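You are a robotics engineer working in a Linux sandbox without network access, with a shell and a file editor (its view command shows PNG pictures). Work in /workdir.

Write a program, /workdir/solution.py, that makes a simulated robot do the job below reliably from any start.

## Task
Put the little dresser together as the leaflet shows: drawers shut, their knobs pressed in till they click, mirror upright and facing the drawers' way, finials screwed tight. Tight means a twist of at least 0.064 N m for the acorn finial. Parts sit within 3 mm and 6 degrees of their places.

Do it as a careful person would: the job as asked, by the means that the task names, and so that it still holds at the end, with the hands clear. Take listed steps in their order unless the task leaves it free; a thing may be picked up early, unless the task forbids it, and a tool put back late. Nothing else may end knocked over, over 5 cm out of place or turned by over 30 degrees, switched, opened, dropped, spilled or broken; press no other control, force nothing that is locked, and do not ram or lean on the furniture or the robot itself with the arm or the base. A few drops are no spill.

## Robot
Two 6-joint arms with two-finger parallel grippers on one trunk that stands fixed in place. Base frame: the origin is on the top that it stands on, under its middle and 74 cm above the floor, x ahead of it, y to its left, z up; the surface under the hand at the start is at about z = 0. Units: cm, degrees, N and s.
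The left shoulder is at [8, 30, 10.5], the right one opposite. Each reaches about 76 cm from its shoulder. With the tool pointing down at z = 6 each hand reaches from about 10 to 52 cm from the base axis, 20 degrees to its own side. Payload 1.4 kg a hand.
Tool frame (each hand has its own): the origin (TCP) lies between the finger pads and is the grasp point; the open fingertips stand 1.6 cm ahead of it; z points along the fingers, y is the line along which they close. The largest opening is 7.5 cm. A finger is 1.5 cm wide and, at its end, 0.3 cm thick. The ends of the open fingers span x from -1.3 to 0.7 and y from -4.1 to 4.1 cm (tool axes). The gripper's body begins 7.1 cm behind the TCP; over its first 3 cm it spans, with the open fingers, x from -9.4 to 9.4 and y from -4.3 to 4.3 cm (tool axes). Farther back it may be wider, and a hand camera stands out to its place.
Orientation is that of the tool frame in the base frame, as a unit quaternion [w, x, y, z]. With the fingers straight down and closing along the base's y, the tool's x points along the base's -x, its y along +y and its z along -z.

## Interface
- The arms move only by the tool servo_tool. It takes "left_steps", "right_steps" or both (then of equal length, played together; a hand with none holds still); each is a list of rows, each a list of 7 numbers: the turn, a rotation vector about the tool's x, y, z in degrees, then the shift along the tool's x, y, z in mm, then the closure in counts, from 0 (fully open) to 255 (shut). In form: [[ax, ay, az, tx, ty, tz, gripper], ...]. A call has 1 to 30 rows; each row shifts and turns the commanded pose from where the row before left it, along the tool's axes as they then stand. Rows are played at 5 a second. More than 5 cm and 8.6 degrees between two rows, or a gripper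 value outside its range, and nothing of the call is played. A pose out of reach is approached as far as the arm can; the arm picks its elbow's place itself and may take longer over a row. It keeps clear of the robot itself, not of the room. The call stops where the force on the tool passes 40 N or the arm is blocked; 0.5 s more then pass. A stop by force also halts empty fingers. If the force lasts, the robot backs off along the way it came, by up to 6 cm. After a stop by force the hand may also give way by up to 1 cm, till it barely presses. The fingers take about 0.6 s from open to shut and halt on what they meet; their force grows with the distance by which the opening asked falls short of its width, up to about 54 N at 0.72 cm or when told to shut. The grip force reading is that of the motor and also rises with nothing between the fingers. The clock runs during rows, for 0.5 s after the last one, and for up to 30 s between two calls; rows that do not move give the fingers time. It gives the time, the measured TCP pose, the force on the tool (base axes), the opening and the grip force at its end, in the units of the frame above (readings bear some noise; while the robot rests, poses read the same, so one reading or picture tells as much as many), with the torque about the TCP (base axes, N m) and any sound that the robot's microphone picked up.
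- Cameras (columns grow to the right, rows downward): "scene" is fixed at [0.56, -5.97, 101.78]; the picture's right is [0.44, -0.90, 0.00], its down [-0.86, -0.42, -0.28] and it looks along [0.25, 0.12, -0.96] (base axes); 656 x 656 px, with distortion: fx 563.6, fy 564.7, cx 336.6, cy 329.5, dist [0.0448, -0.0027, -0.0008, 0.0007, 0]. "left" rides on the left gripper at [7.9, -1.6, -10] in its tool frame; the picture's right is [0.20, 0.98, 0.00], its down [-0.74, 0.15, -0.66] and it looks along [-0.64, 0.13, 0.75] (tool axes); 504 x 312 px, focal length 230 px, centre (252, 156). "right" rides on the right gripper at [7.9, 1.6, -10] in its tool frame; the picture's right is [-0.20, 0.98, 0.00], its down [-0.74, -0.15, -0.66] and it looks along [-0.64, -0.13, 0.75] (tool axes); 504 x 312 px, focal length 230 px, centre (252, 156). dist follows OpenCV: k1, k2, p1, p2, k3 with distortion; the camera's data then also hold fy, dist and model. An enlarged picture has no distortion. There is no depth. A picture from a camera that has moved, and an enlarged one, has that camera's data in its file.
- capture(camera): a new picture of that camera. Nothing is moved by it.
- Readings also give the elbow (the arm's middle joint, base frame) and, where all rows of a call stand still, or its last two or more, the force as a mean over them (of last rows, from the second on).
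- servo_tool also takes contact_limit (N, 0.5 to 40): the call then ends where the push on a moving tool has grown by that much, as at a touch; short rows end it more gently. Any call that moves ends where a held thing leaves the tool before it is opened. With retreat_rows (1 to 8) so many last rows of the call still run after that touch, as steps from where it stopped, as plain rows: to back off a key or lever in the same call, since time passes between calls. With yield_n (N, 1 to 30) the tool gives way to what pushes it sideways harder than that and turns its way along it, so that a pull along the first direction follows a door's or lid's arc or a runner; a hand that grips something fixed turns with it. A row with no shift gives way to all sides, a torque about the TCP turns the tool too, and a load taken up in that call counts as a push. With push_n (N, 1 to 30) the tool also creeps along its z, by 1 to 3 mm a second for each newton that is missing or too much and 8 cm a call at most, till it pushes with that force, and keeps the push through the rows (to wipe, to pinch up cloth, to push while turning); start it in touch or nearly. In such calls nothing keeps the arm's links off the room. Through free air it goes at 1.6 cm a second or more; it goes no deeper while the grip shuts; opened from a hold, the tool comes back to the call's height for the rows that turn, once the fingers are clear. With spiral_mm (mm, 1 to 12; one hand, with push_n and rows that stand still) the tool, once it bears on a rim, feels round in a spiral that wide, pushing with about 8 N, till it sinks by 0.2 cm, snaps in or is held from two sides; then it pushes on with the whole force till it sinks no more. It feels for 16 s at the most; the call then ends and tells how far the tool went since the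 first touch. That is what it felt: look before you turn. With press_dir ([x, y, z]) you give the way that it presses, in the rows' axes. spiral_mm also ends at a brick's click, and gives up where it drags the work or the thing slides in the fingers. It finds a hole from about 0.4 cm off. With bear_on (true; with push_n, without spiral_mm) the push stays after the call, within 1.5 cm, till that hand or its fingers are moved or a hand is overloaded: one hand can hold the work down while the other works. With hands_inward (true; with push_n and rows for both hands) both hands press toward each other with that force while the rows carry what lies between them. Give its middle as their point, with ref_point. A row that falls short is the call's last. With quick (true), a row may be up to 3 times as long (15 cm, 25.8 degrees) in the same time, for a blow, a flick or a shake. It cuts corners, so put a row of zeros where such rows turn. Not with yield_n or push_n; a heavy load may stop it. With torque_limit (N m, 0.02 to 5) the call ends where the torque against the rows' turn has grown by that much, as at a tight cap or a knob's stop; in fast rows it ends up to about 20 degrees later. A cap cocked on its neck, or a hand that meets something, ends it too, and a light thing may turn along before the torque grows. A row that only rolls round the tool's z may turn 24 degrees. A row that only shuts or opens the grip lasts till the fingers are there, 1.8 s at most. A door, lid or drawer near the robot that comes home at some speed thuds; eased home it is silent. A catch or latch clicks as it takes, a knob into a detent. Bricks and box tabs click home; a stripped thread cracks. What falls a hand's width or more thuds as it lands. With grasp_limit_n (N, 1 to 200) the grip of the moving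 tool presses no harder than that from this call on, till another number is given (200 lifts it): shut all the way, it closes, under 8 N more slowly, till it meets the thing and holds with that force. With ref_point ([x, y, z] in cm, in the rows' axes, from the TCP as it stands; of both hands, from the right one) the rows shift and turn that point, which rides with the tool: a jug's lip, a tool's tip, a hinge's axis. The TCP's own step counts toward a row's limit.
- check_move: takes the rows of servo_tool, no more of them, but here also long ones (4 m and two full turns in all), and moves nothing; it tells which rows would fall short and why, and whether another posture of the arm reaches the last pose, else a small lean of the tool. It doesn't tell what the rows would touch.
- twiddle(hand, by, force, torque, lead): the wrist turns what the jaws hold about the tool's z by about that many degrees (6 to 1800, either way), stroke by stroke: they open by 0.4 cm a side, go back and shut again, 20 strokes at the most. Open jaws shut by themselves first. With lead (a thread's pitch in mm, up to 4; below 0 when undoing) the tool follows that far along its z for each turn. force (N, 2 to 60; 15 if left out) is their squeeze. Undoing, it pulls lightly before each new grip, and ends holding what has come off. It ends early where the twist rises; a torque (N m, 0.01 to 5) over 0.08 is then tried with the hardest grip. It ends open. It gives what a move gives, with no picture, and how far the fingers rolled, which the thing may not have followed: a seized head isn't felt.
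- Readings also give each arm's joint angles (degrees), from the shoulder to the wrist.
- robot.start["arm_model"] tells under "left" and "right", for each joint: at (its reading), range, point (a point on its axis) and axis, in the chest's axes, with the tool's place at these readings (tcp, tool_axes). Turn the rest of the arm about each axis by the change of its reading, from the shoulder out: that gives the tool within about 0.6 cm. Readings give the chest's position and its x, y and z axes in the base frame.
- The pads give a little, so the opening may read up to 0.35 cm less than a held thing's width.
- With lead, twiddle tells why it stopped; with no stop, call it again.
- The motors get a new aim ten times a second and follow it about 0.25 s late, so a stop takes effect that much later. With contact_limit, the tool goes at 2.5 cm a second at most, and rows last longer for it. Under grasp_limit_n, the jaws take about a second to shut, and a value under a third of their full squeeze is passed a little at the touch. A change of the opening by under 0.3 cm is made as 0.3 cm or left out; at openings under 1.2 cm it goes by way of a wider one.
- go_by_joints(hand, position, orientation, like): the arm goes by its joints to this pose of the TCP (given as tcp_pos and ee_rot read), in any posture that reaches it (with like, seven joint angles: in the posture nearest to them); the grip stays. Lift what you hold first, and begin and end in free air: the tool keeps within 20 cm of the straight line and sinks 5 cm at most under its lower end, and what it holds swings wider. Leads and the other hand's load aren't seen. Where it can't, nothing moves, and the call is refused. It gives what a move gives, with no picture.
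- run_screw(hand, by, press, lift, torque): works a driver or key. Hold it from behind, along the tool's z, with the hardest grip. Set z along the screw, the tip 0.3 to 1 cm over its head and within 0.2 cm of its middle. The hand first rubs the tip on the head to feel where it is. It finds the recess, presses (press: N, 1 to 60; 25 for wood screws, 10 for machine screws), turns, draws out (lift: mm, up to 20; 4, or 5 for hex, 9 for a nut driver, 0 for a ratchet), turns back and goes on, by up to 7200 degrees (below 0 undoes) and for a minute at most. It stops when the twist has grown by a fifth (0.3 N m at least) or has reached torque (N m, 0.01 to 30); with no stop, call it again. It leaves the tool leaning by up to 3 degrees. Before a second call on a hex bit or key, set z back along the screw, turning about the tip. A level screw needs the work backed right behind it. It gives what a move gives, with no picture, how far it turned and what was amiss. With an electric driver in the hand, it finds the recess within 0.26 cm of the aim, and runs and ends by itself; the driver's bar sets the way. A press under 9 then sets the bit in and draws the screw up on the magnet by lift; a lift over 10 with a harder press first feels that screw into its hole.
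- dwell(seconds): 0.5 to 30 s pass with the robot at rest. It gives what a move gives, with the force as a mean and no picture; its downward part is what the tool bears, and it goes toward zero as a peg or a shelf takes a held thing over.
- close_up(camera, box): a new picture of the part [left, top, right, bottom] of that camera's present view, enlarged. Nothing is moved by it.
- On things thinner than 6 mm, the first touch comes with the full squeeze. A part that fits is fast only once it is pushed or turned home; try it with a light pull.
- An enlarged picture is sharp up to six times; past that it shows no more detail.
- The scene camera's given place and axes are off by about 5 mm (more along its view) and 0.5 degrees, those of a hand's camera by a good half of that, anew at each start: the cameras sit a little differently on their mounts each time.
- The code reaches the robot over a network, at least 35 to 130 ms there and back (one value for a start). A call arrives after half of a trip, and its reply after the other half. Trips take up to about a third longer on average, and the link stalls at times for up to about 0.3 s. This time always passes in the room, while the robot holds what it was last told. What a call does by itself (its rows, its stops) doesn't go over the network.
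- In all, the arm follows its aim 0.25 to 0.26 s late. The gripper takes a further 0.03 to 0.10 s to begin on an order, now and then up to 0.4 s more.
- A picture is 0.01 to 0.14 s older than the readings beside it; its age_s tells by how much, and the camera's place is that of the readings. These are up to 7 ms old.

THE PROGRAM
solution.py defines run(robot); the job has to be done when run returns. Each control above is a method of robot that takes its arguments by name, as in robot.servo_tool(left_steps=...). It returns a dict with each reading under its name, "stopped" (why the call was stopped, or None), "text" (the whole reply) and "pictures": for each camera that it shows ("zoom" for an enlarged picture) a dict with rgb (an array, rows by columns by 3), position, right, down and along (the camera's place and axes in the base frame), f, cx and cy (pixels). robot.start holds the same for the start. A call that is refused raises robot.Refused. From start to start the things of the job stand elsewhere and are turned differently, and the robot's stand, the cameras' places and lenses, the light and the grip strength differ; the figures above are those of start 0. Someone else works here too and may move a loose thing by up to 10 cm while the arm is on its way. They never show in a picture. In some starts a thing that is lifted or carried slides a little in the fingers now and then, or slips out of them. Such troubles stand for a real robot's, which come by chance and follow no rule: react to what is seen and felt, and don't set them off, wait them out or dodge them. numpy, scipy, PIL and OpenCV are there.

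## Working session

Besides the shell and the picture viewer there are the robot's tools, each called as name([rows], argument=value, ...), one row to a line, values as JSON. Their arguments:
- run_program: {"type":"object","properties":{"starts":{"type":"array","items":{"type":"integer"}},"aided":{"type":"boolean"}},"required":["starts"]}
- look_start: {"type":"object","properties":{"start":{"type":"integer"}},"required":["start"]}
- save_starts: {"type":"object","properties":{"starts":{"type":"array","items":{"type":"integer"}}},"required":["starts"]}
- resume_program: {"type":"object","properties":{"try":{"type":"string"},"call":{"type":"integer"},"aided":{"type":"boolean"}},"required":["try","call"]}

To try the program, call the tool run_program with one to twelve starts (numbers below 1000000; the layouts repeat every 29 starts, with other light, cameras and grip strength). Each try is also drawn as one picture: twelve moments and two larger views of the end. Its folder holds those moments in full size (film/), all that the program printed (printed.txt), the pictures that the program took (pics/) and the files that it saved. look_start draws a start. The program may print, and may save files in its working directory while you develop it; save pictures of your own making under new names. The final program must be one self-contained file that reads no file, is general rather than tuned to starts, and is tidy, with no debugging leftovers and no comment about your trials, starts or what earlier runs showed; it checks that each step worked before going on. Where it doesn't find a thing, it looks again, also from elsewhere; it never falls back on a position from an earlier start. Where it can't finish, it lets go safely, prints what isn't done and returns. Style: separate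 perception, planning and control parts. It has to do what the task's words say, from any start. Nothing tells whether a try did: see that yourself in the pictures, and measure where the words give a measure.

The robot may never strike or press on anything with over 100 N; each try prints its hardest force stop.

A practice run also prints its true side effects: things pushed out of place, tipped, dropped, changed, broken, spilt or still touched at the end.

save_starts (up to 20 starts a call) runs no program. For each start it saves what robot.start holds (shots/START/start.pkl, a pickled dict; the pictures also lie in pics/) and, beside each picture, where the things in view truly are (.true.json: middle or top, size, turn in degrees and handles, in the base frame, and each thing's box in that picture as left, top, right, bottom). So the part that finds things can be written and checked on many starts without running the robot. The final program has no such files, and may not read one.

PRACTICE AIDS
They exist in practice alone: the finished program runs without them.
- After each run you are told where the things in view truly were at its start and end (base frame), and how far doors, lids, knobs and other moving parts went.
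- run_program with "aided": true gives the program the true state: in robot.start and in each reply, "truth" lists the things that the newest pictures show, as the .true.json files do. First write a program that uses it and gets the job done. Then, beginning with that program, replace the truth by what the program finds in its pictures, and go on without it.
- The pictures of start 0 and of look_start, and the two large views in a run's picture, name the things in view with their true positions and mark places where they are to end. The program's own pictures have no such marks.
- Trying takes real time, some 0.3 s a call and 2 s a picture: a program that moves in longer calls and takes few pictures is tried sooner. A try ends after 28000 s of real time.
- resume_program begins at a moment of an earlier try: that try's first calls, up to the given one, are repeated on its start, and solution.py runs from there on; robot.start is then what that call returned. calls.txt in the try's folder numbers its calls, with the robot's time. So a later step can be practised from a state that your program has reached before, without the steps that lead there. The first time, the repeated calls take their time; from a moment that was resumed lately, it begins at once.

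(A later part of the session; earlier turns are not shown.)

```bash
cd /workdir && cat src/00_head.py src/10_geom.py src/20_shapes.py src/25_kit.py
```

```text
"""Assembles the little dresser with two arms.

The file has five parts: geometry (shapes of the kit and of the robot), perception (fitting those shapes to
pictures), planning (kinematics, clearances, paths), control (moving a soft arm exactly) and the job itself.
Lengths are in cm and angles in degrees unless a name says otherwise. Poses are 4 x 4 matrices.
"""
import itertools

import cv2
import numpy as np
from scipy.linalg import block_diag
from scipy.spatial.transform import Rotation


# ======================================================================================================
# Geometry: poses and shapes
# ======================================================================================================

EX, EY, EZ = np.eye(3)


def unit(v):
    v = np.asarray(v, float)
    return v / np.maximum(np.linalg.norm(v, axis=-1, keepdims=True), 1e-12)


def norm(v):
    return float(np.linalg.norm(v))


def wrap(angle):
    return (angle + 180.0) % 360.0 - 180.0


def rotation(vector):
    """Rotation matrix of a rotation vector in radians."""
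    return cv2.Rodrigues(np.asarray(vector, float))[0]


def rotvec(matrix):
    """Rotation vector, in radians, of a rotation matrix."""
    return Rotation.from_matrix(matrix[:3, :3]).as_rotvec()


def pose(position=(0, 0, 0), axes=None):
    result = np.eye(4)
    result[:3, 3] = position
    if axes is not None:
        result[:3, :3] = axes
    return result


def shift(x=0.0, y=0.0, z=0.0):
    return pose((x, y, z))


def turn(axis, degrees):
    return pose(axes=rotation(unit(axis) * np.radians(degrees)))


def turn_about(point, axis, degrees):
    return pose(point) @ turn(axis, degrees) @ pose(-np.asarray(point, float))


def flat(x, y, z, yaw):
    return shift(x, y, z) @ turn(EZ, yaw)


def inverse(frame):
    return pose(-frame[:3, :3].T @ frame[:3, 3], frame[:3, :3].T)


def apply(frame, points):
    return np.asarray(points, float) @ frame[:3, :3].T + frame[:3, 3]


def yaw_of(frame):
    return float(np.degrees(np.arctan2(frame[1, 0], frame[0, 0])))


def angle_between(a, b):
    return float(np.degrees(np.arccos(np.clip(unit(a) @ unit(b), -1, 1))))


def difference(a, b):
    """Shift and rotation vector (radians) that lead from pose a to pose b, in a's axes."""
    step = inverse(a) @ b
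    return np.r_[step[:3, 3], rotvec(step)]


def displaced(frame, step):
    return frame @ pose(step[:3], rotation(step[3:]))


def distance(a, b):
    """How far apart two poses are, in cm and in degrees."""
    step = difference(a, b)
    return norm(step[:3]), float(np.degrees(norm(step[3:])))


def blend(a, b, share):
    return displaced(a, difference(a, b) * share)


TEAL, CREAM, WOOD, BRASS, FELT, STEEL, GLASS, DARK, CORK, UNKNOWN = range(10)


class Solid:
    """A convex piece spanned by two rings of corners."""

    def __init__(self, ring_a, ring_b, material, smooth=False):
        a, b = np.asarray(ring_a, float), np.asarray(ring_b, float)
        self.corners, self.material = np.vstack([a, b]), material
        middle = self.corners.mean(0)
        a_next, b_next = np.roll(a, -1, 0), np.roll(b, -1, 0)
        caps = [np.cross(r - r.mean(0), np.roll(r, -1, 0) - r.mean(0)).sum(0) for r in (a, b)]
        normals = unit(np.vstack([np.cross(b_next - a, b - a_next), caps]))
        on_face = np.vstack([(a + b + a_next + b_next) / 4, a.mean(0), b.mean(0)])
        normals *= np.sign(np.sum(normals * (on_face - middle), 1))[:, None]
        self.planes = np.c_[normals, np.sum(normals * on_face, 1)]
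        sides, count = normals[:-2], len(a)
        self.edges = np.stack([np.vstack([a, b, a]), np.vstack([a_next, b_next, b]),
                               np.vstack([sides, sides, sides]),
                               np.vstack([[normals[-2]] * count, [normals[-1]] * count, np.roll(sides, 1, 0)])], 1)
        self.creased = np.full(3 * count, not smooth)


def prism(outline, axis, start, end, material):
    """A convex outline drawn out along the axis 0, 1 or 2."""
    return [Solid(*(np.insert(np.asarray(outline, float), axis, level, 1) for level in (start, end)), material)]


def box(xs, ys, zs, material):
    return prism([(xs[0], ys[0]), (xs[1], ys[0]), (xs[1], ys[1]), (xs[0], ys[1])], 2, zs[0], zs[1], material)


def walls(outer_x, outer_y, inner_x, inner_y, zs, material):
    """A block with a rectangular hole through it."""
    return (box((outer_x[0], inner_x[0]), outer_y, zs, material) + box((inner_x[1], outer_x[1]), outer_y, zs, material)
            + box(inner_x, (outer_y[0], inner_y[0]), zs, material) + box(inner_x, (inner_y[1], outer_y[1]), zs, material))


def lathe(profile, material, frame=np.eye(4), sides=16, smooth=False):
    """A turned piece from pairs of radius and height along the frame's z. A smooth one shows its silhouette only."""
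    angles = np.arange(sides) * 2 * np.pi / sides
    circle = np.c_[np.cos(angles), np.sin(angles)] * (1 + (np.pi / sides) ** 2 / 3)
    rings = [apply(frame, np.c_[circle * radius, np.full(sides, height)]) for radius, height in profile]
    return [Solid(rings[i], rings[i + 1], material, smooth) for i in range(len(rings) - 1)
            if profile[i][1] != profile[i + 1][1]]


def span(half, middle=0.0):
    return middle - half, middle + half


class Shape:
    """A set of convex pieces, laid out for casting rays and for finding edges."""

    def __init__(self, solids):
        self.solids = solids
        self.corners = np.vstack([s.corners for s in solids])
        self.edges = np.vstack([s.edges for s in solids])
        self.creased = np.concatenate([s.creased for s in solids])
        self.materials = np.array([s.material for s in solids])
        self.planes = np.tile([0.0, 0.0, 0.0, 1e3], (len(solids), max(len(s.planes) for s in solids), 1))
        for planes, solid in zip(self.planes, solids):
            planes[:len(solid.planes)] = solid.planes
        self.low = np.array([s.corners.min(0) for s in solids])
        self.high = np.array([s.corners.max(0) for s in solids])
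        self.middle = (self.low.min(0) + self.high.max(0)) / 2
        self.radius = float(np.linalg.norm(self.corners - self.middle, axis=1).max())

    def cast(self, origin, rays):
        """Distance along each unit ray to the first hit, with that face's material and normal."""
        depth, material, normal = np.full(len(rays), np.inf), np.full(len(rays), UNKNOWN), np.zeros((len(rays), 3))
        offset = self.middle - origin
        near = np.flatnonzero(offset @ offset - np.maximum(rays @ offset, 0) ** 2 < self.radius ** 2)
        centres, radii = (self.low + self.high) / 2 - origin, np.linalg.norm(self.high - self.low, axis=1) / 2
        ray, piece = np.nonzero(np.sum(centres ** 2, 1) - (rays[near] @ centres.T) ** 2 < radii ** 2)
        if not len(ray):
            return depth, material, normal
        ray = near[ray]
        slope = np.einsum('pkc,pc->pk', self.planes[piece, :, :3], rays[ray])
        reach = (self.planes[:, :, 3] - self.planes[:, :, :3] @ origin)[piece] / np.where(np.abs(slope) < 1e-9, 1e-9, slope)
        entries = np.where(slope <= -1e-9, reach, -np.inf)
        face, entry = entries.argmax(1), entries.max(1)
        hits = np.flatnonzero((entry < np.where(slope > -1e-9, reach, np.inf).min(1)) & (entry > 0))
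        hits = hits[np.argsort(-entry[hits])]
        depth[ray[hits]], material[ray[hits]] = entry[hits], self.materials[piece[hits]]
        normal[ray[hits]] = self.planes[piece[hits], face[hits], :3]
        return depth, material, normal



# Every part has x to the side, y to the back and z up as it sits in the dresser; knobs have z along their pin.

def chest_shape():
    depth, body = span(5.635), (-5.635, 5.31)
    pieces = walls(span(7.9), depth, span(6.055), span(0.45, 2.07), (6.6, 7.4), TEAL) + box(span(11.39), depth, (6.08, 6.6), TEAL)
    pieces += box(span(10.99), body, (1.21, 1.92), TEAL) + box(span(10.99), (4.8, 5.31), (1.92, 6.08), TEAL)
    for xs in ((-10.99, -10.215), span(0.385), (10.215, 10.99)):
        pieces += box(xs, body, (1.92, 6.08), TEAL)
    for x, xs in ((-8.8, (-11.39, -7.9)), (8.8, (7.9, 11.39))):
        hole = span(0.627, x), span(0.627, 2.07)
        pieces += walls(xs, depth, *hole, (6.6, 7.4), TEAL) + walls(span(1.48, x), span(1.48, 2.07), *hole, (7.4, 8.59), TEAL)
    return Shape(pieces)


def drawer_shape():
    pieces = box(span(5.19), (-0.99, 0), span(2.31), CREAM)
    for side in (-1, 1):
        wall = np.array([(4.33, 0), (4.83, 0), (4.83, 9.29), (4.655, 9.63), (4.33, 9.63)]) * (side, 1)
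        pieces += prism(wall, 2, -1.97, 1.92, WOOD)
    pieces += box(span(4.33), (0, 0.5), (-1.97, 1.92), WOOD) + box(span(4.33), (9.12, 9.63), (-1.97, 1.57), WOOD)
    pieces += box(span(4.33), (0.5, 9.12), (-1.97, -1.48), FELT)
    return Shape(pieces + lathe([(0.325, 0), (0.325, 4e-3)], DARK, shift(0, -0.99, 0.1) @ turn(EX, 90), 12))


def knob_shape():
    return Shape(lathe([(0.45, -2.28), (1.0, -2.01), (1.0, -1.01), (0.48, -0.71), (0.46, -0.39), (0.66, -0.2), (0.66, 0),
                        (0.27, 0), (0.27, 0.73), (0.18, 0.88)], BRASS))


def rail_shape():
    pieces, angles = [], np.linspace(0, np.pi, 9)
    for start, end, top in ((-6.0, -4.02, 3.0), (-4.02, -1.56, 3.2), (-1.56, 1.56, 3.5), (1.56, 4.02, 3.2), (4.02, 6.0, 3.0)):
        arc = np.c_[(start + end) / 2 + (end - start) / 2 * np.cos(angles), 1.83 + (top - 1.83) * np.sin(angles)]
        pieces += prism(np.vstack([[(end, 0)], arc, [(start, 0)]]), 1, -0.4, 0.4, CREAM)
    return Shape(pieces)


def post_shape():
    pieces = box(span(0.6), span(0.6), (0, 2.03), WOOD)
    for heights in ((2.03, 4.12), (10.25, 14.45)):
        pieces += box(span(0.79), span(0.79), heights, TEAL)
    pieces += lathe([(0.78, 4.12), (0.48, 4.63), (0.77, 5.42), (0.81, 5.73), (0.7, 7.09), (0.51, 9.3), (0.71, 9.64),
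                     (0.53, 9.99), (0.58, 10.25)], TEAL, sides=12, smooth=True)
    pieces += lathe([(0.3, 14.45), (0.3, 15.37), (0.2, 15.5)], STEEL, sides=12)
    pieces += box((0.79, 1.8), span(0.66), (11.25, 11.5), BRASS)
    for side in (-1, 1):
        cheek = np.array([(0.37, 11.5), (0.66, 11.5), (0.75, 12.85), (0.55, 12.85), (0.37, 12.45)]) * (side, 1)
        pieces += prism(cheek, 0, 0.79, 1.8, BRASS)
    return Shape(pieces)


def mirror_shape():
    def arch(inset):
        angles = np.linspace(0, np.pi, 15)
        top = np.c_[(6.7 - inset) * np.cos(angles), 10.15 + (14.4 - 10.15 - inset) * np.sin(angles)]
        return np.vstack([[(6.7 - inset, inset)], top, [(inset - 6.7, inset)]])

    outer, inner = arch(0), arch(1.18)
    pieces = prism(outer, 1, 0.19, 0.6, WOOD) + prism(inner, 1, -0.03, 0.19, GLASS)
    for i in range(len(outer)):
        pieces += prism([outer[i - 1], outer[i], inner[i], inner[i - 1]], 1, -0.58, 0.19, CREAM)
    for side in (-1, 1):
        pieces += lathe([(0.26, 6.7), (0.26, 7.9)], BRASS, shift(0, -0.04, 7.78) @ turn(EY, 90 * side), 12)
    return Shape(pieces)


def finial_shape():
    return Shape(lathe([(0.9, 0), (0.89, 0.13), (0.68, 0.6), (0.91, 1.23), (1.22, 1.59), (1.17, 2.41), (0.79, 3.01),
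                        (0.19, 3.4)], CREAM, smooth=True))


def board_shape():
    pieces = box(span(36.0), span(15.0), (0, 0.6), CORK) + box((14.95, 27.0), (-11.5, -7.5), (0.6, 2.38), WOOD)
    for side in (-1, 1):
        pieces += box(span(5.0, 23.5), (-2.5 + side * 0.51, -2.5 + side * 1.48), (0.6, 1.38), WOOD)
        pieces += box(span(5.0, 23.5), (5.5 + side * 0.67, 5.5 + side * 1.66), (0.6, 2.77), WOOD)
    for y in (0, 8):
        pieces += box(span(1.2, -31.5), span(1.6, y - 8.4), (0.6, 1.39), WOOD)
        for side in (-1, 1):
            pieces += box((side * 0.7 - 31.5, side * 0.95 - 31.5), span(1.52, y - 8.4), (1.39, 1.61), WOOD)
    return Shape(pieces)


def finger_shape(gap):
    """Both fingers and the gripper's body, in the tool's frame."""
    pieces = []
    for side in (-1, 1):
        rings = [[(front, side * (gap / 2 + inner), z), (front, side * (gap / 2 + outer), z),
                  (back, side * (gap / 2 + outer), z), (back, side * (gap / 2 + inner), z)]
                 for z, front, back, inner, outer in ((1.65, 0.5, -0.71, 0.02, 0.31), (-0.94, 0.58, -2.82, 0.06, 0.68),
                                                      (-5.73, 0.54, -6.72, 0.38, 2.69))]
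        pieces += [Solid(rings[0], rings[1], DARK), Solid(rings[1], rings[2], DARK)]
    return Shape(pieces + box((-9.4, 0.7), span(4.6), (-8.0, -4.9), UNKNOWN))


class Kind:
    """One sort of part.

    Holds are (point, closing axis, width, cost) in its frame; a turned part can be spun about its z to suit them.
    Attitudes are the poses in which it may lie, with its middle over the origin of a level top."""

    def __init__(self, name, shape, colour, holds=(), attitudes=(), turned=False, foot=None):
        self.name, self.shape, self.colour, self.turned = name, shape, colour, turned
        self.boxes = np.stack([shape.low, shape.high], 1)
        if foot is not None:
            self.boxes = np.vstack([self.boxes, [foot]])
        lattice = np.vstack([np.stack(np.meshgrid(*(np.linspace(a, b, int((b - a) / 1.5) + 2) for a, b in zip(*corners))),
                                      -1).reshape(-1, 3) for corners in self.boxes])
        if turned:
            lattice = shape.corners
        lattice = lattice[np.unique(np.round(lattice / 0.5), axis=0, return_index=True)[1]]
        self.beads = np.c_[lattice, np.zeros(len(lattice))]
        self.attitudes = [self._lying(attitude) for attitude in attitudes]
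        self.grips = [Grip(np.array(point, float), sign * axis, angle, depth, width, cost)
                      for point, axis, width, cost in holds for sign in ((1,) if turned else (1, -1))
                      for angle in range(0, 360, 5) for depth in (0.3, 0.7, 1.05)]

    def _lying(self, attitude):
        middle = apply(attitude, self.shape.middle)
        return shift(-middle[0], -middle[1], -apply(attitude, self.beads[:, :3])[:, 2].min()) @ attitude


class Grip:
    """A pose of the tool in a part's frame. The hold's point lies between the pads, by depth ahead of the TCP."""

    def __init__(self, point, axis, angle, depth, width, cost):
        self.point, self.axis, self.width, self.cost = point, axis, width, cost + 0.5 * depth
        self.tool = pose(point, np.c_[np.cross(axis, -EZ), axis, -EZ]) @ turn(EY, angle) @ shift(0.15, 0, -depth)


UPRIGHT = np.eye(4)
BOARD = Kind('board', board_shape(), CORK)
CHEST = Kind('chest', chest_shape(), TEAL, [((x, 2.07, 8.35), axis, 2.96, 0) for x in (-8.8, 8.8) for axis in (EX, EY)],
             [UPRIGHT], foot=((-10.5, -5.0, 0), (10.5, 5.0, 1.22)))
DRAWER = Kind('drawer', drawer_shape(), FELT, [((0, -0.25, 0.7), EY, 1.5, 0)], [turn(EX, -1.6)])
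KNOB = Kind('knob', knob_shape(), BRASS, [((0, 0, -1.5), EY, 2.0, 0)], [turn(EX, 90)], turned=True)
RAIL = Kind('rail', rail_shape(), CREAM, [((0, 0, 2.6), EY, 0.8, 0)], [UPRIGHT, turn(EX, 90)])
POST = Kind('post', post_shape(), TEAL, [((0, 0, 11.6), EY, 1.58, 0)], [turn(EX, 90), turn(EX, -90), turn(EY, -90)])
MIRROR = Kind('mirror', mirror_shape(), CREAM, [((0, 0, 13.6), EY, 1.18, 0)], [turn(EX, 90), turn(EX, -90)])
FINIAL = Kind('finial', finial_shape(), CREAM, [((0, 0, 2.0), EY, 2.4, 0)], [turn(EX, 85), turn(EX, 122), UPRIGHT], turned=True)

BOARD_TOP, CHEST_TOP = 0.6, 7.4

# How the kit is laid out in the holders of its board, with the play that each holder leaves (cm, degrees).
KIT = [(DRAWER, shift(-20.5, y, 2.82) @ turn(EX, -1.6) @ shift(y=-4.3), (0.3, 0.3, 0.02), (0.2, 0.1, 1.5)) for y in (-7.1, 6.4)]
KIT += [(KNOB, shift(-31.5, y, 2.39) @ turn(EX, -90), (0.1, 0.02, 0.2), (1.0, 3.0, 0)) for y in (1.0, -7.0)]
KIT += [(RAIL, shift(23.5, -2.5, BOARD_TOP), (0.2, 0.08, 0.02), (3.0, 0.1, 0.7))]
KIT += [(POST, flat(x, -9.5, BOARD_TOP, yaw), (0.1, 0.1, 0.03), (4.0, 4.0, 3.0)) for x, yaw in ((17.5, 0), (24.5, 180))]
KIT += [(MIRROR, shift(23.5, 5.5, BOARD_TOP), (0.2, 0.08, 0.02), (2.0, 0.1, 0.7))]


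class Seat:
    """Where a part belongs on another one.

    It goes in along an axis, first touches at the point mouth (both in its own frame) and then has depth to go.
    Once in by catch, it has surely found the opening. In place, it has some play (cm, degrees) about that point."""

    def __init__(self, part, base, local, axis, mouth, depth, catch, play):
        self.part, self.base, self.local, self.depth, self.catch, self.play = part, base, local, depth, catch, play
        self.axis, self.mouth = np.array(axis, float), np.array(mouth, float)

    def pose(self, short=0.0):
        """The part's pose when it still has so far to go."""
        return self.base.pose @ self.local @ pose(-short * self.axis)

    @property
    def way_in(self):
        return self.pose()[:3, :3] @ self.axis

    @property
    def entry(self):
        return apply(self.pose(self.depth), self.mouth)

    def landmarks(self, room=0.0):
        """Points round the part's leading end, just before it enters."""
        corners = self.part.shape.corners
        leading = corners[np.abs((corners - self.mouth) @ self.axis) < 0.3]
        leading = np.array(list(itertools.product(*zip(leading.min(0) - room, leading.max(0) + room))))
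        return apply(self.pose(self.depth + 0.5), leading)

    def short(self):
        """How far the part still has to go."""
        return float((apply(self.pose(), self.mouth) - apply(self.part.pose, self.mouth)) @ self.way_in)

    def aside(self):
        """How far the part's leading end lies beside its line, as a vector."""
        return apply(self.part.pose, self.mouth) - apply(self.pose(self.short()), self.mouth)

    def slant(self):
        if self.part.kind.turned:
            return angle_between(self.part.pose[:3, 2], self.pose()[:3, 2])
        return distance(self.part.pose, self.pose())[1]
```

```bash
cd /workdir && cat src/30_vision.py
```

```text
# ======================================================================================================
# Perception: finding shapes in pictures and fitting their edges
# ======================================================================================================

# Looks of each material: log brightness beside the board's cork, log red over green, log blue over green.
LOOKS = np.array([(-0.1, -0.37, 0.02), (0.48, 0.09, -0.12), (0.21, 0.19, -0.29), (-0.1, 0.24, -0.72),
                  (-0.35, 0.55, 0.06), (0.3, 0.03, -0.03), (0.0, 0.0, 0.0), (-0.8, 0.02, -0.02),
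                  (0.0, 0.26, -0.28), (0.24, 0.04, -0.03)], np.float32)
LOOK_SPREADS = np.array([(0.4, 0.12, 0.06), (0.2, 0.035, 0.045), (0.22, 0.04, 0.055), (0.4, 0.08, 0.16),
                         (0.3, 0.1, 0.07), (9, 9, 9), (9, 9, 9), (0.4, 0.05, 0.05),
                         (0.16, 0.04, 0.045), (0.3, 0.035, 0.04)], np.float32)


def twist_matrix(frame):
    """Turns a small step along and about a frame's axes into the step of the frame that it is given in."""
    result = np.zeros((6, 6))
    result[:3, :3] = result[3:, 3:] = frame[:3, :3]
    result[:3, 3:] = np.cross(frame[:3, 3], frame[:3, :3].T).T
    return result


class Node:
    """A frame whose pose is estimated: a hand, a camera or a part. A child rides with its parent."""

    def __init__(self, name, local=np.eye(4), shape=None, parent=None):
        self.name, self.shape, self.parent = name, shape, parent
        self.local, self.cov = local.copy(), np.zeros((6, 6))

    @property
    def pose(self):
        return self.local if self.parent is None else self.parent.pose @ self.local

    def chain(self):
        return [self] + (self.parent.chain() if self.parent else [])

    def place(self, frame):
        self.local = frame.copy() if self.parent is None else inverse(self.parent.pose) @ frame

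    def doubt(self, cm, degrees, about=None):
        """Sets how unsure the pose is, along and about the axes of a frame (by default its own)."""
        spread = np.r_[np.broadcast_to(cm, 3), np.radians(np.broadcast_to(degrees, 3))]
        root = (np.eye(6) if about is None else twist_matrix(inverse(self.pose) @ about)) * spread
        self.cov = root @ root.T


def camera_pose(picture):
    axes = np.c_[picture['right'], picture['down'], picture['along']]
    return pose(picture['position'], Rotation.from_matrix(axes).as_matrix())


class View:
    """A picture with its lens. The camera's node has x to the right, y down and z along the view.

    Screens are spheres that may hide things: the robot's arms."""

    def __init__(self, picture, camera, screens=np.zeros((0, 4))):
        self.camera, self.screens, self.rgb = camera, screens, np.ascontiguousarray(picture['rgb'])
        self.focal = np.array([picture['f'], picture.get('fy', picture['f'])], float)
        self.centre = np.array([picture['cx'], picture['cy']], float) - 0.5
        if picture.get('dist') is not None:
            lens = np.array([[self.focal[0], 0, self.centre[0]], [0, self.focal[1], self.centre[1]], [0, 0, 1]])
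            self.rgb = cv2.undistort(self.rgb, lens, np.asarray(picture['dist'], float))
        self.size = np.array(self.rgb.shape[1::-1])
        smooth = cv2.GaussianBlur(self.rgb.astype(np.float32), (0, 0), 0.7)
        logs = np.log(smooth + 12)
        self.looks = np.dstack([np.log(smooth @ np.float32([0.3, 0.59, 0.11]) + 20),
                                logs[..., 0] - logs[..., 1], logs[..., 2] - logs[..., 1]]).astype(np.float32)

    def project(self, points):
        """Pixels and depths of points in the base frame."""
        local = apply(inverse(self.camera.pose), points)
        return local[..., :2] / np.maximum(local[..., 2:], 1e-3) * self.focal + self.centre, local[..., 2]

    def rays(self, pixels):
        plane = (np.asarray(pixels, float) - self.centre) / self.focal
        return unit(np.concatenate([plane, np.ones_like(plane[..., :1])], -1) @ self.camera.pose[:3, :3].T)

    def inside(self, pixels, border=0):
        return np.all((pixels >= border) & (pixels <= self.size - 1 - border), -1)

    def sample(self, pixels):
        pixels = np.asarray(pixels, np.float32)
        return cv2.remap(self.looks, pixels[..., 0], pixels[..., 1], cv2.INTER_LINEAR, borderMode=cv2.BORDER_REPLICATE)

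    def likeness(self):
        """For each pixel, the chance of each material. The cork, where it shows, sets the exposure and the cast."""
        pixels = self.looks[::4, ::4].reshape(-1, 3)
        cork = pixels[np.abs(pixels[:, 1:] - LOOKS[CORK, 1:]).max(1) < 0.09]
        cast_of_light = np.median(cork, 0) - LOOKS[CORK] if len(cork) > 0.03 * len(pixels) else (4.85, 0, 0)
        offs = (self.looks[:, :, None] - np.float32(cast_of_light) - LOOKS) / LOOK_SPREADS
        chances = (1 + np.sum(offs ** 2, 3) / 5) ** -4 / np.sqrt(LOOK_SPREADS.prod(1))
        return chances / (chances.sum(2, keepdims=True) + 0.01)


def cast(nodes, eye, rays):
    """What rays meet first among the nodes: distance, index of the node, material and normal."""
    depth, owner = np.full(len(rays), 1e3), np.full(len(rays), -1)
    material, normal = np.full(len(rays), UNKNOWN), np.zeros((len(rays), 3))
    for index, node in enumerate(nodes):
        frame = node.pose
        far, stuff, face = node.shape.cast(apply(inverse(frame), eye), rays @ frame[:3, :3])
        first = far < depth
        depth[first], owner[first], material[first] = far[first], index, stuff[first]
        normal[first] = face[first] @ frame[:3, :3].T
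    return depth, owner, material, normal


def screened(spheres, eye, rays):
    """Distance along each ray to the first of the spheres that it passes through."""
    centres = spheres[:, :3] - eye
    along = rays @ centres.T
    inside = (np.sum(centres ** 2, 1) - along ** 2 < spheres[:, 3] ** 2) & (along > spheres[:, 3])
    return np.where(inside, along, 1e3).min(1, initial=1e3)


class Outline:
    """Points on the edges of one part that a view should show, with the change of looks across each."""

    def __init__(self, view, node, scene, spacing=4.0, most=300):
        self.view, self.node = view, node
        frame, eye = node.pose, view.camera.pose[:3, 3]
        edges = node.shape.edges
        front = np.einsum('nkc,nc->nk', edges[:, 2:], apply(inverse(frame), eye) - edges[:, 0]) > 0
        rim = front[:, 0] != front[:, 1]
        crease = node.shape.creased & (np.sum(edges[:, 2] * edges[:, 3], 1) < 0.87) & front.all(1)
        ends = apply(frame, edges[:, :2])
        pixels, depths = view.project(ends)
        far = np.maximum(np.linalg.norm(ends.mean(1) - eye, axis=1), 8)
        lengths = np.where(depths.min(1) > 2, np.linalg.norm(pixels[:, 1] - pixels[:, 0], axis=1), 1e9)
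        lengths = np.minimum(lengths, 1.5 * np.linalg.norm(ends[:, 1] - ends[:, 0], axis=1) * view.focal[0] / far)
        lengths *= (rim | crease) & (depths.max(1) > 2)
        total = np.r_[0, np.cumsum(lengths)]
        marks = np.arange(spacing / 2, total[-1], spacing)
        self.edge = np.searchsorted(total, marks) - 1
        self.share = (marks - total[self.edge]) / lengths[self.edge]
        self.points = edges[self.edge, 0] + self.share[:, None] * (edges[self.edge, 1] - edges[self.edge, 0])
        self.tangents = unit(edges[self.edge, 1] - edges[self.edge, 0])
        self.change = self.known = np.zeros(len(marks))
        pixels, depths = view.project(apply(frame, self.points))
        self._keep(np.flatnonzero(view.inside(pixels, 3) & (depths > 2)), 3 * most)
        if len(self.points):
            self._keep(self._telling(scene, eye), most)
        self.anchor, self.normals = self.in_picture()

    def _keep(self, chosen, most):
        chosen = chosen[np.linspace(0, len(chosen) - 1, min(len(chosen), most)).astype(int)]
        for name in ('edge', 'share', 'points', 'tangents', 'change', 'known'):
            setattr(self, name, getattr(self, name)[chosen])

    def _telling(self, scene, eye):
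        """Casts rays to both sides of each point and gives the points that are seen and whose sides differ."""
        world = apply(self.node.pose, self.points)
        pixels, normals = self.in_picture()
        offsets = np.array([-0.25, 0.25, -1.6, 1.6])
        rays = self.view.rays(pixels[None] + offsets[:, None, None] * normals[None]).reshape(-1, 3)
        depth, owner, material, normal = cast(scene, eye, rays)
        depth, owner, material = (a.reshape(4, -1) for a in (depth, owner, material))
        normal = normal.reshape(4, -1, 3)
        far = np.linalg.norm(world - eye, axis=1)
        slack = 0.03 + 2.5 * far / self.view.focal[0]
        own = owner == scene.index(self.node)
        seen = (own[:2] & (np.abs(depth[:2] - far) < 3 * slack)).any(0) & (depth[:2] > far - 3 * slack).all(0)
        seen &= screened(self.view.screens, eye, rays[:len(far)]) > far
        jump = np.abs(depth[0] - depth[1]) > 2 * slack
        differs = jump | (material[0] != material[1]) | (np.sum(normal[0] * normal[1], 1) < 0.8)
        clear = (own[2:] | (depth[2:] > far - 4 * slack)).all(0)
        looks = LOOKS[material[2:]]
        looks[..., 0] += 0.45 * (np.clip(normal[2:, :, 2], -0.5, 1) - 1)
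        self.change = looks[1] - looks[0]
        self.known = ~np.isin(material[2:], (UNKNOWN, GLASS, STEEL)).any(0)
        return np.flatnonzero(seen & differs & clear)

    def in_picture(self):
        """Pixels of the points and the unit normals of their edges."""
        frame = self.node.pose
        pixels = self.view.project(apply(frame, self.points))[0]
        along = unit(self.view.project(apply(frame, self.points + 0.01 * self.tangents))[0] - pixels)
        return pixels, np.c_[-along[:, 1], along[:, 0]]

    def strengths(self, reach):
        """For steps from -reach to reach across each point, how well the picture agrees with the edge expected."""
        line = self.anchor[:, None] + np.arange(-reach - 1, reach + 2)[None, :, None] * self.normals[:, None]
        along = np.c_[self.normals[:, 1], -self.normals[:, 0]][:, None]
        profile = sum(self.view.sample(line + k * along) for k in (-1.5, 0, 1.5)) / 3
        slope, known = (profile[:, 2:] - profile[:, :-2]) / 2, self.known[:, None]
        tint, expected = self.change[:, None, 1:], self.change[:, None, 0]
        size = np.linalg.norm(tint, axis=2)
        hue = np.sum(slope[..., 1:] * tint, 2) / np.maximum(size, 1e-6)
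        light = np.where(known & (np.abs(expected) > 0.3) & (slope[..., 0] * expected < 0), 0.35, 1) * np.abs(slope[..., 0])
        tinted = np.clip(hue / (0.04 * size + 1e-6), 0.15, 1) * np.hypot(light, np.maximum(hue, 0))
        plain = np.hypot(light, 0.6 * np.linalg.norm(slope[..., 1:], axis=2))
        return np.where(known & (size > 0.2), tinted, plain) * self.view.inside(line[:, 1:-1], 1)

    def peaks(self, reach):
        """Where the strengths peak (pixels off each point) and how far each peak is to be trusted."""
        strength = self.strengths(reach + 1)
        left, mid, right = strength[:, :-2], strength[:, 1:-1], strength[:, 2:]
        peaks = np.where((mid > left) & (mid >= right), mid, 0)
        places = np.arange(-reach, reach + 1) + 0.5 * (left - right) / np.minimum(left - 2 * mid + right, -1e-9) * (peaks > 0)
        nearby = cv2.dilate(peaks, np.ones((1, 9)))
        return places, peaks ** 2 / (peaks ** 2 + 0.025 ** 2) * (0.4 + 0.6 * peaks / np.maximum(nearby, 1e-6))

    def search(self, reach):
        self.found, self.trust = self.peaks(reach)
        self.grain = 0.8 + 0.012 * self.view.focal[0] / np.median(self.view.project(apply(self.node.pose, self.points))[1])

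    def misfit(self, width):
        """Distance (pixels) from each point to its likeliest edge, and the weight that it deserves."""
        moved = np.sum((self.view.project(apply(self.node.pose, self.points))[0] - self.anchor) * self.normals, 1)
        gaps = self.found - moved[:, None]
        weights = self.trust / (1 + (gaps / (width * self.grain)) ** 2) ** 2
        best = weights.argmax(1)[:, None]
        return np.take_along_axis(gaps, best, 1)[:, 0], np.take_along_axis(weights, best, 1)[:, 0]

    def jacobian(self, free):
        """Motion of each point across its edge for small steps of the free nodes."""
        camera = self.view.camera.pose
        world = apply(self.node.pose, self.points)
        local = apply(inverse(camera), world)
        across = self.normals * self.view.focal / local[:, 2:]
        pull = np.c_[across, -np.sum(across * local[:, :2], 1) / local[:, 2]] @ camera[:3, :3].T
        result = np.zeros((len(world), 6 * len(free)))
        for index, node in enumerate(free):
            sign = (node in self.node.chain()) - (node in self.view.camera.chain())
            if sign:
                frame = node.pose
                result[:, 6 * index:6 * index + 6] = sign * np.c_[pull @ frame[:3, :3],
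                                                                  np.cross(world - frame[:3, 3], pull) @ frame[:3, :3]]
        return result


class Fit:
    """Moves free nodes so that the edges of parts lie on the pictures' edges.

    Each node's covariance holds it near the pose that it had when the fit was set up."""

    def __init__(self, free, scene):
        self.free, self.scene = list(free), scene
        self.priors = [node.local.copy() for node in free]
        self.cov = block_diag(*[node.cov + 1e-9 * np.eye(6) for node in free])
        self.held = np.linalg.inv(self.cov)
        self.outlines = []

    def undo(self):
        for node, prior in zip(self.free, self.priors):
            node.local = prior.copy()

    def cov_of(self, node):
        start = 6 * self.free.index(node)
        return self.cov[start:start + 6, start:start + 6]

    def _outlines(self, pairs, most):
        outlines = (Outline(view, node, self.scene, most=most if node in self.free else most // 2) for view, node in pairs)
        return [outline for outline in outlines if len(outline.points) > 5]

    def _step(self, step):
        for index, node in enumerate(self.free):
            node.local = displaced(node.local, step[6 * index:6 * index + 6])

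    def hunt(self, pairs, nodes=None):
        """Tries many poses of some free nodes, as far off as their doubt allows, and goes to the best."""
        nodes = nodes or self.free
        random, reach = np.random.default_rng(0), 50
        root = np.linalg.cholesky(np.linalg.inv(self.held))
        root = root[:, np.repeat([node in nodes for node in self.free], 6)]
        for scale in (1.0, 0.35):
            outlines = self._outlines(pairs, 160)
            if not outlines:
                return
            motion = np.vstack([outline.jacobian(self.free) for outline in outlines]) @ root
            _, sizes, axes = np.linalg.svd(motion / np.sqrt(len(motion)), full_matrices=False)
            if sizes[0] * scale < 1.2:
                return
            sizes, axes = sizes[sizes > 0.4], axes[sizes > 0.4]
            motion = (motion @ axes.T).astype(np.float32)
            trust = np.vstack([outline.peaks(reach)[1] for outline in outlines]).astype(np.float32)
            tries = np.vstack([np.zeros(len(sizes)), random.normal(0, 1.2 * scale, (2000, len(sizes)))])
            for blur in np.geomspace(np.clip(sizes[0] * scale / 5, 1, 4), 0.8, 7):
                table = cv2.GaussianBlur(trust, (25, 1), blur) * blur * 2.5
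                table = np.pad(np.minimum(table, 1), ((0, 0), (1, 1)))
                places = np.clip(np.rint(tries.astype(np.float32) @ motion.T).astype(int) + reach + 1, 0, 2 * reach + 2)
                scores = table[np.arange(len(table)), places].mean(1) - 0.003 * np.sum(tries ** 2, 1)
                best = tries[np.argsort(-scores)[:25]]
                noise = random.normal(size=(600, len(sizes))) * np.minimum(0.6 * scale, 1.2 * blur / sizes)
                tries = np.vstack([best, np.tile(best, (24, 1)) + noise])
            self._step(root @ axes.T @ best[0])
            if np.abs(motion @ best[0]).mean() < 3:
                return

    def refine(self, pairs, widths=(3.0, 1.8)):
        """Least squares on the nearest edges."""
        for widest in widths:
            self.outlines = self._outlines(pairs, 320)
            for outline in self.outlines:
                outline.search(10)
            for width in np.geomspace(widest, 1.0, 5):
                information = self.held.copy()
                pull = -self.held @ np.concatenate([difference(p, node.local) for p, node in zip(self.priors, self.free)])
                for outline in self.outlines:
                    gaps, weights = outline.misfit(width)
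                    jacobian = outline.jacobian(self.free)
                    weighted = jacobian.T * weights / (2.0 * outline.grain) ** 2
                    information += weighted @ jacobian
                    pull += weighted @ gaps
                self._step(np.linalg.solve(information, pull))
        self.cov = np.linalg.inv(information)

    def evidence(self, node=None):
        """The share of a part's outline that was found in the pictures, and the number of points on it."""
        weights = [outline.misfit(2.0)[1] for outline in self.outlines if node in (None, outline.node)]
        weights = np.concatenate(weights + [np.zeros(0)])
        return float(weights.sum() / max(len(weights), 1)), len(weights)


class ColourMap:
    """A view's materials, with what the known parts hide or explain."""

    STEP = 3

    def __init__(self, view, scene):
        self.view, self.chances = view, view.likeness()
        grid = np.stack(np.meshgrid(*(np.arange(1, size + 1, self.STEP) for size in view.size)), -1)
        eye, rays = view.camera.pose[:3, 3], view.rays(grid).reshape(-1, 3)
        depth, _, material, _ = cast(scene, eye, rays)
        depth = np.where(material == GLASS, 0, np.minimum(depth, screened(view.screens, eye, rays)))
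        self.depth, self.material = depth.reshape(grid.shape[:2]), material.reshape(grid.shape[:2])

    def vote(self, points, materials):
        """The chance of the given material at each point, and whether the picture can tell."""
        pixels, depths = self.view.project(points)
        usable = self.view.inside(pixels) & (depths > 3)
        u, v = np.moveaxis(np.where(usable[..., None], np.rint(pixels), 0).astype(int), -1, 0)
        far = np.linalg.norm(points - self.view.camera.pose[:3, 3], axis=-1)
        cell = v // self.STEP, u // self.STEP
        return self.chances[v, u, materials], usable & (self.depth[cell] > far - 1.5) & (self.material[cell] != materials)

    def samples(self, shape, frame, count):
        """Points that a shape at this pose shows, with their materials, and points just beside it."""
        eye, middle = self.view.camera.pose[:3, 3], apply(frame, shape.middle)
        ahead = unit(middle - eye)
        across = unit(np.cross(ahead, (0.3, 0.1, 0.9)))
        across = np.array([across, np.cross(ahead, across)])
        corners = apply(frame, shape.corners) - eye
        flat_corners = corners @ across.T / np.maximum(corners @ ahead, 3)[:, None]
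        low, high = flat_corners.min(0), flat_corners.max(0)
        step = np.sqrt(np.prod(high - low)) / count
        grid = np.stack(np.meshgrid(*(np.arange(a - 2 * step, b + 2.5 * step, step) for a, b in zip(low, high))), -1)
        rays = unit(ahead + grid.reshape(-1, 2) @ across)
        depth, _, material, _ = cast([Node('', frame, shape)], eye, rays)
        hit = depth < 1e3
        beside = (cv2.dilate(hit.reshape(grid.shape[:2]).astype(np.uint8), np.ones((3, 3))).ravel() > 0) & ~hit
        nearest = cv2.erode(depth.reshape(grid.shape[:2]), np.ones((3, 3))).ravel()
        hit &= ~np.isin(material, (GLASS, STEEL, DARK))
        return eye + rays[hit] * depth[hit, None], material[hit], eye + rays[beside] * nearest[beside, None]

    def match(self, shape, colour, frame, shifts, count):
        """How well the colours agree with the shape at a pose, for each of some shifts."""
        inner, materials, outer = self.samples(shape, frame, count)
        chance, usable = self.vote(inner + shifts[:, None], materials)
        score = np.sum(usable * (chance - 0.3), 1) / max(len(inner), 1)
        chance, usable = self.vote(outer + shifts[:, None], colour)
        return score - 0.6 * np.sum(usable * (chance - 0.2), 1) / max(len(outer), 1)


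def likely_poses(maps, shape, colour, attitudes, spots, count=12, most=4):
    """The poses, each an attitude shifted to one of the spots, that the colours speak for most."""
    found, size = [], shape.radius
    if not len(spots):
        return []
    tiles = np.unique(np.floor(spots[:, :2] / max(8.0, size)), axis=0, return_inverse=True)[1].ravel()
    for tile in range(tiles.max() + 1):
        near = spots[tiles == tile]
        middle = near.mean(0)
        seeing = [m for m in maps if m.view.inside(m.view.project(middle)[0], -200) and m.view.project(middle)[1] > 3]
        for attitude in attitudes if seeing else []:
            scores = sum(m.match(shape, colour, pose(middle) @ attitude, near - middle, count) for m in seeing)
            found.append((float(scores.max()), pose(near[scores.argmax()]) @ attitude))
    result = []
    for score, frame in sorted(found, key=lambda entry: -entry[0]):
        apart = [(norm(apply(frame, shape.middle) - apply(other, shape.middle)), distance(frame, other)[1]) for _, other in result]
        if len(result) < most and score > 0.1 and all(cm > 0.5 * size or degrees > 35 for cm, degrees in apart):
            result.append((score, frame))
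    return result
```

```bash
cd /workdir && cat src/35_bench.py; cat src/60_job.py
```

```text
class Part(Node):
    """A thing on the bench. It is unknown, lies loose or in its holder, is held, or is fitted to the dresser."""

    def __init__(self, kind):
        super().__init__(kind.name, shape=kind.shape)
        self.kind, self.known, self.fitted, self.play, self.pivot = kind, False, False, None, np.eye(4)

    @property
    def middle(self):
        return apply(self.pose, self.shape.middle)

    @property
    def corners(self):
        return apply(self.pose, self.shape.corners)

    def lay(self, frame):
        """Notes that it lies loose at about this pose."""
        self.parent, self.local, self.known, self.fitted, self.play = None, frame.copy(), True, False, None
        self.loosen()

    def ride(self, parent, frame, play, pivot=np.eye(4)):
        """Notes that it sits in or on something, with some play (cm, degrees) about a frame given in its own."""
        self.parent, self.known, self.fitted, self.play, self.pivot = parent, True, False, play, pivot
        self.place(frame)
        self.loosen()

    def loosen(self, scale=1.0):
        """Allows for the ways in which it can lie otherwise than thought."""
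        if self.play:
            self.doubt(*(scale * np.array(spread) for spread in self.play), self.pose @ self.pivot)
        elif self.kind.turned:
            along = unit(self.pose[:3, 2] * (1, 1, 0) + (1e-3, 0, 0))
            self.doubt((0.3 * scale, 0.3 * scale, 0.12), (0, 4 * scale, 5 * scale),
                       pose(self.middle, np.c_[along, np.cross(EZ, along), EZ]))
        else:
            self.doubt((0.25 * scale, 0.25 * scale, 0.01), (0.05, 0.05, 1.2 * scale), pose(self.middle))


class Bench:
    """What is known of the board and the parts, and the looking that keeps it up to date."""

    def __init__(self, link):
        self.link, self.start = link, link.robot.start['pictures']
        self.overhead = Node('scene camera', camera_pose(self.start['scene']))
        self.board, self.chest = Part(BOARD), Part(CHEST)
        self.kit = [Part(kind) for kind, *_ in KIT]
        self.drawers, self.knobs, (self.rail,), self.posts, (self.mirror,) = (
            [part for part in self.kit if part.kind is kind] for kind in (DRAWER, KNOB, RAIL, POST, MIRROR))
        self.finials = [Part(FINIAL), Part(FINIAL)]
        self.parts = [self.board, self.chest] + self.kit + self.finials

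    def known(self):
        return [part for part in self.parts if part.known]

    def scene(self):
        return self.known() + [hand.node for hand in self.link.hands]

    def support(self, points):
        """Height of the board or the table under points."""
        local = apply(inverse(self.board.pose), points)
        return BOARD_TOP * ((np.abs(local[..., 0]) < 36) & (np.abs(local[..., 1]) < 15))

    def resting(self, part):
        """The pose in which a part comes to lie when it is let go where it is."""
        frame = part.pose
        if part.kind.turned:
            attitude = min(part.kind.attitudes, key=lambda other: abs(other[2, 2] - frame[2, 2]))
            yaw = np.degrees(np.arctan2(frame[0, 2], -frame[1, 2]))
        else:
            attitude = max(part.kind.attitudes, key=lambda other: other[2, :3] @ frame[2, :3])
            yaw = yaw_of(frame[:3, :3] @ attitude[:3, :3].T)
        return flat(*part.middle[:2], self.support(part.middle), yaw) @ attitude

    def view(self, hand=None, box=None, picture=None):
        """A picture from a hand or, with none, from the scene camera."""
        picture = picture or self.link.picture(hand.side if hand else 'scene', box)
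        screens = [other.spheres()[0] + (0, 0, 0, 0.4) for other in self.link.hands if other is not hand]
        return View(picture, hand.camera if hand else self.overhead, np.vstack(screens))

    def close_view(self, hand, points, least=130):
        """An enlarged picture round some points, or None if they are not in the camera's field."""
        wide = View(self.start[hand.side if hand else 'scene'], hand.camera if hand else self.overhead)
        pixels, depths = wide.project(np.asarray(points))
        pixels = pixels[(depths > 3) & wide.inside(pixels, -30)]
        if not len(pixels):
            return None
        size = wide.size * np.clip(max((np.ptp(pixels, axis=0) + 30) / wide.size), least / wide.size[0], 1)
        corner = np.clip((pixels.min(0) + pixels.max(0) - size) / 2, 0, wide.size - size)
        return self.view(hand, np.r_[corner, corner + size])

    def measure(self, views, subjects=()):
        """Fits the cameras' carriers and the subjects to some views. Returns the subjects that were recognised."""
        hands = [hand for hand in self.link.hands if any(view.camera is hand.camera for view in views)]
        carriers = [hand.node for hand in hands] + [self.overhead] * any(view.camera is self.overhead for view in views)
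        parts = list(subjects) + [part for part in (self.board, self.chest) if part.known and part not in subjects]
        pairs = [(view, part) for view in views for part in parts if self._may_show(view, part)]
        while True:
            fit = Fit(carriers + [part for part in subjects if part in parts], self.scene())
            for carrier in carriers:
                fit.hunt([(view, part) for view, part in pairs if carrier in view.camera.chain()
                          and carrier not in part.chain()], [carrier])
            for part in fit.free[len(carriers):]:
                fit.hunt([(view, shown) for view, shown in pairs if part in shown.chain()], [part])
            fit.refine(pairs)
            evidence = {part: fit.evidence(part) for part in parts}
            absent = [part for part, (share, count) in evidence.items() if count and share < 0.33]
            if not absent:
                break
            fit.undo()
            parts = [part for part in parts if part not in absent]
            pairs = [(view, part) for view, part in pairs if part in parts]
        for hand in hands:
            hand.learn(fit.cov_of(hand.node))
        self.last_fit = fit
        return [part for part in subjects if part in parts and evidence[part][1] >= 20]

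    @staticmethod
    def _may_show(view, part):
        pixel, depth = view.project(part.middle)
        return depth > -part.shape.radius and (depth < 2 * part.shape.radius
                                               or view.inside(pixel, -1.5 * part.shape.radius * view.focal[0] / depth))

    def calibrate(self, hand, view):
        """Finds how a hand's camera sits on its mount, from the edges of the fingers."""
        size, view.size = view.size, np.minimum(view.size, (view.size[0], 225))
        fit = Fit([hand.camera], [hand.node])
        fit.hunt([(view, hand.node)])
        fit.refine([(view, hand.node)])
        view.size = size
        if fit.evidence()[0] < 0.35:
            fit.undo()

    def find_board(self):
        """Finds the board with the kit in its holders, and the hands' true places beside it, in the first pictures."""
        solids = list(BOARD.shape.solids)
        for kind, home, *_ in KIT:
            solids += [Solid(*np.split(apply(home, solid.corners), 2), solid.material) for solid in kind.shape.solids]
        views = [self.view(hand, picture=self.start[hand.side]) for hand in self.link.hands]
        overhead = self.view(picture=self.start['scene'])
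        for hand, view in zip(self.link.hands, views):
            self.calibrate(hand, view)
        maps = [ColourMap(view, [hand.node for hand in self.link.hands]) for view in [overhead] + views]
        spots = np.stack(np.meshgrid(np.arange(24, 41, 0.8), np.arange(-8, 13, 0.8), 0), -1).reshape(-1, 3)
        guesses = likely_poses(maps, Shape(solids), CORK, [turn(EZ, yaw) for yaw in range(-104, -75, 2)], spots, 45, 1)
        if not guesses:
            raise Trouble('the board was not found')
        self.board.lay(guesses[0][1])
        for part, (_, home, cm, degrees) in zip(self.kit, KIT):
            part.ride(self.board, self.board.pose @ home, (cm, degrees))
        self.board.loosen(3)
        self.overhead.doubt(0.3, 0.3)
        fit = Fit([self.board, self.overhead], self.scene())
        pairs = [(overhead, part) for part in self.known()]
        fit.hunt(pairs, [self.board])
        fit.refine(pairs)
        self.overhead.doubt(0.1, 0.1)
        for view in views:
            self.measure([view], [part for part in self.kit if part.shape.radius > 4])
        return [overhead] + views

    def find(self, part, views, centre, radius):
        """Searches some views for a part that lies loose within a radius of a point."""
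        kind, part.known = part.kind, False
        maps = [ColourMap(view, self.scene()) for view in views]
        step = float(np.clip(kind.shape.radius / 8, 0.35, 1.0))
        spots = np.stack(np.meshgrid(*[np.arange(-radius, radius, step)] * 2, 0), -1).reshape(-1, 3)
        spots = spots[np.linalg.norm(spots, axis=1) < radius] + (centre[0], centre[1], 0)
        spots[:, 2] = self.support(spots)
        height = apply(kind.attitudes[0], kind.shape.middle)[2] * EZ
        votes = [m.vote(spots + height, kind.colour) for m in maps]
        if kind is not MIRROR:
            spots = spots[np.max([chance * usable for chance, usable in votes], 0) > 0.4]
        yaws = range(0, 360, 30 if kind.turned else 10)
        attitudes = [turn(EZ, yaw) @ attitude for attitude in kind.attitudes
                     for yaw in ([0] if kind.turned and attitude[2, 2] > 0.99 else yaws)]
        best = 0.42, None
        for colours, frame in likely_poses(maps, kind.shape, kind.colour, attitudes, spots, 9 if kind.turned else 16):
            part.lay(frame)
            part.loosen(2.5)
            fit, pairs = Fit([part], self.scene()), [(view, part) for view in views]
            fit.hunt(pairs)
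            fit.refine(pairs)
            share, count = fit.evidence()
            if count >= 10 and share + 0.15 * min(colours - 0.4, 0.4) > best[0]:
                best = share + 0.15 * min(colours - 0.4, 0.4), part.pose
        part.known = best[1] is not None
        if part.known:
            part.lay(best[1])
        self.last_score = best[0]
        return part.known


# ======================================================================================================
# The job
# ======================================================================================================

class Job(Worker):
    def survey(self):
        bench = self.bench
        views = bench.find_board()
        if not bench.find(bench.chest, views, bench.board.middle, 14):
            raise Trouble('the chest was not found')
        for finial in bench.finials:
            bench.find(finial, views, apply(bench.board.pose, (25, -5, 0)), 24)

    def set_chest(self):
        chest = self.bench.chest
        for _ in range(6):
            route = self.planner.chest_route()
            if not route:
                return
            choice = self.planner.drag(route)
            if choice is None:
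                raise Trouble('the chest cannot be reached')
            hand = choice.hand
            self.take(chest, choice, 45)
            self.make_way(hand, [frame @ choice.grip.tool for frame in choice.end[::4]])
            hand.glide(*[frame @ inverse(chest.local) for frame in choice.end], pace=0.5, free=False)
            self.let_go(hand)
            self.look([hand], [chest], doubt=2)

    def drawer_seat(self, index):
        return Seat(self.bench.drawers[index], self.bench.chest, shift((5.3, -5.3)[index], -5.635, 4.02), EY, (0, 9.63, 0), 9.63,
                    0.8, ((0.06, 0.4, 0.08), (0.5, 0.3, 0.6)))

    def put_drawer(self, index):
        seat = self.drawer_seat(index)
        hand = self.fetch(seat, [self.link.left], seat.depth + 1.8, 3.0)
        ahead = [self.tool_for(seat, 3.0), self.shutting(seat, 0)]
        self.brace(hand.other, seat, self.swept(hand, ahead, 3.0), 14)
        self.enter(hand, seat, 1.5)
        for short in (6.0, 3.0):
            hand.glide(self.tool_for(seat, short), pace=0.15, free=False)
            if seat.short() > short + 0.5:
                hand.press(self.tool_for(seat, short), 1.5 * seat.way_in, seat.entry, 0.3, 14)
                hand.relax()
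        self.check(seat)
        if seat.short() > 5:
            raise Trouble('the drawer jams')
        seat.local = shift(z=-0.15) @ seat.local
        self.leave(hand, seat)
        self.shut_drawer(hand, seat)
        self.unbrace(hand.other)

    @staticmethod
    def shutting(seat, short):
        return seat.pose(short) @ shift(0, -1, 1.0) @ tool_at((0, 0, 0), 90, 50) @ shift(0.7, 0, -1.65)

    def shut_drawer(self, hand, seat):
        self.look(self.link.hands, [seat.part, seat.base])
        hand.set_gap(0, 15)
        self.travel(hand, hand.reach(self.shutting(seat, seat.short() + 1.6)))
        hand.glide(self.shutting(seat, -0.1), pace=0.12, free=False)
        hand.press(self.shutting(seat, 0), 3 * seat.way_in, apply(self.shutting(seat, 0), FINGERTIP))
        seat.part.place(seat.pose())
        hand.relax()
        hand.glide(self.shutting(seat, 2.5))
        self.check(seat, first=True)

    def knob_seat(self, index):
        return Seat(self.bench.knobs[index], self.bench.drawers[index], shift(0, -0.99, 0.1) @ turn(EX, -90), EZ, (0, 0, 0.88), 0.88,
                    0.3, ((0.02, 0.02, 0.2), (1.0, 1.0, 0)))

    def put_knob(self, index):
        seat = self.knob_seat(index)
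        hand = self.fetch(seat, [self.link.left], seat.depth + 2.0, 0, liking=lambda tool: 2 * tool[:3, 2] @ seat.way_in, grip=54)
        self.brace(hand.other, seat, self.swept(hand, [self.tool_for(seat, 0)], 3.5), 14)
        self.enter(hand, seat, 2.0)
        self.click_in(hand, seat)
        self.leave(hand, seat)
        self.check(seat)
        self.unbrace(hand.other)

    def click_in(self, hand, seat):
        other, before = hand.other, 0
        self.link.sounds.clear()
        for force in (5, 8, 11, 14, 18, 22, 26, 30):
            holding = -max(14, 0.8 * force) * EZ - 0.5 * force * seat.way_in
            self.link.play({hand: hand.pressing(self.tool_for(seat, 0), force * seat.way_in, seat.entry, since=before / force),
                            other: other.pressing(other.bracing, holding, apply(other.bracing, FINGERTIP), since=0.9)})
            before = force
            self.check(seat)
            log('force', force, self.link.sounds, DEV['reply']['left_force'], DEV['reply']['right_force'])
            if 'click' in self.link.sounds:
                break
        self.link.play({hand: hand.easing(), other: other.easing()})

    def steps(self):
        return [('survey', self.survey), ('chest', self.set_chest), ('drawer0', lambda: self.put_drawer(0)),
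                ('drawer1', lambda: self.put_drawer(1)), ('knob0', lambda: self.put_knob(0)), ('knob1', lambda: self.put_knob(1))]
```

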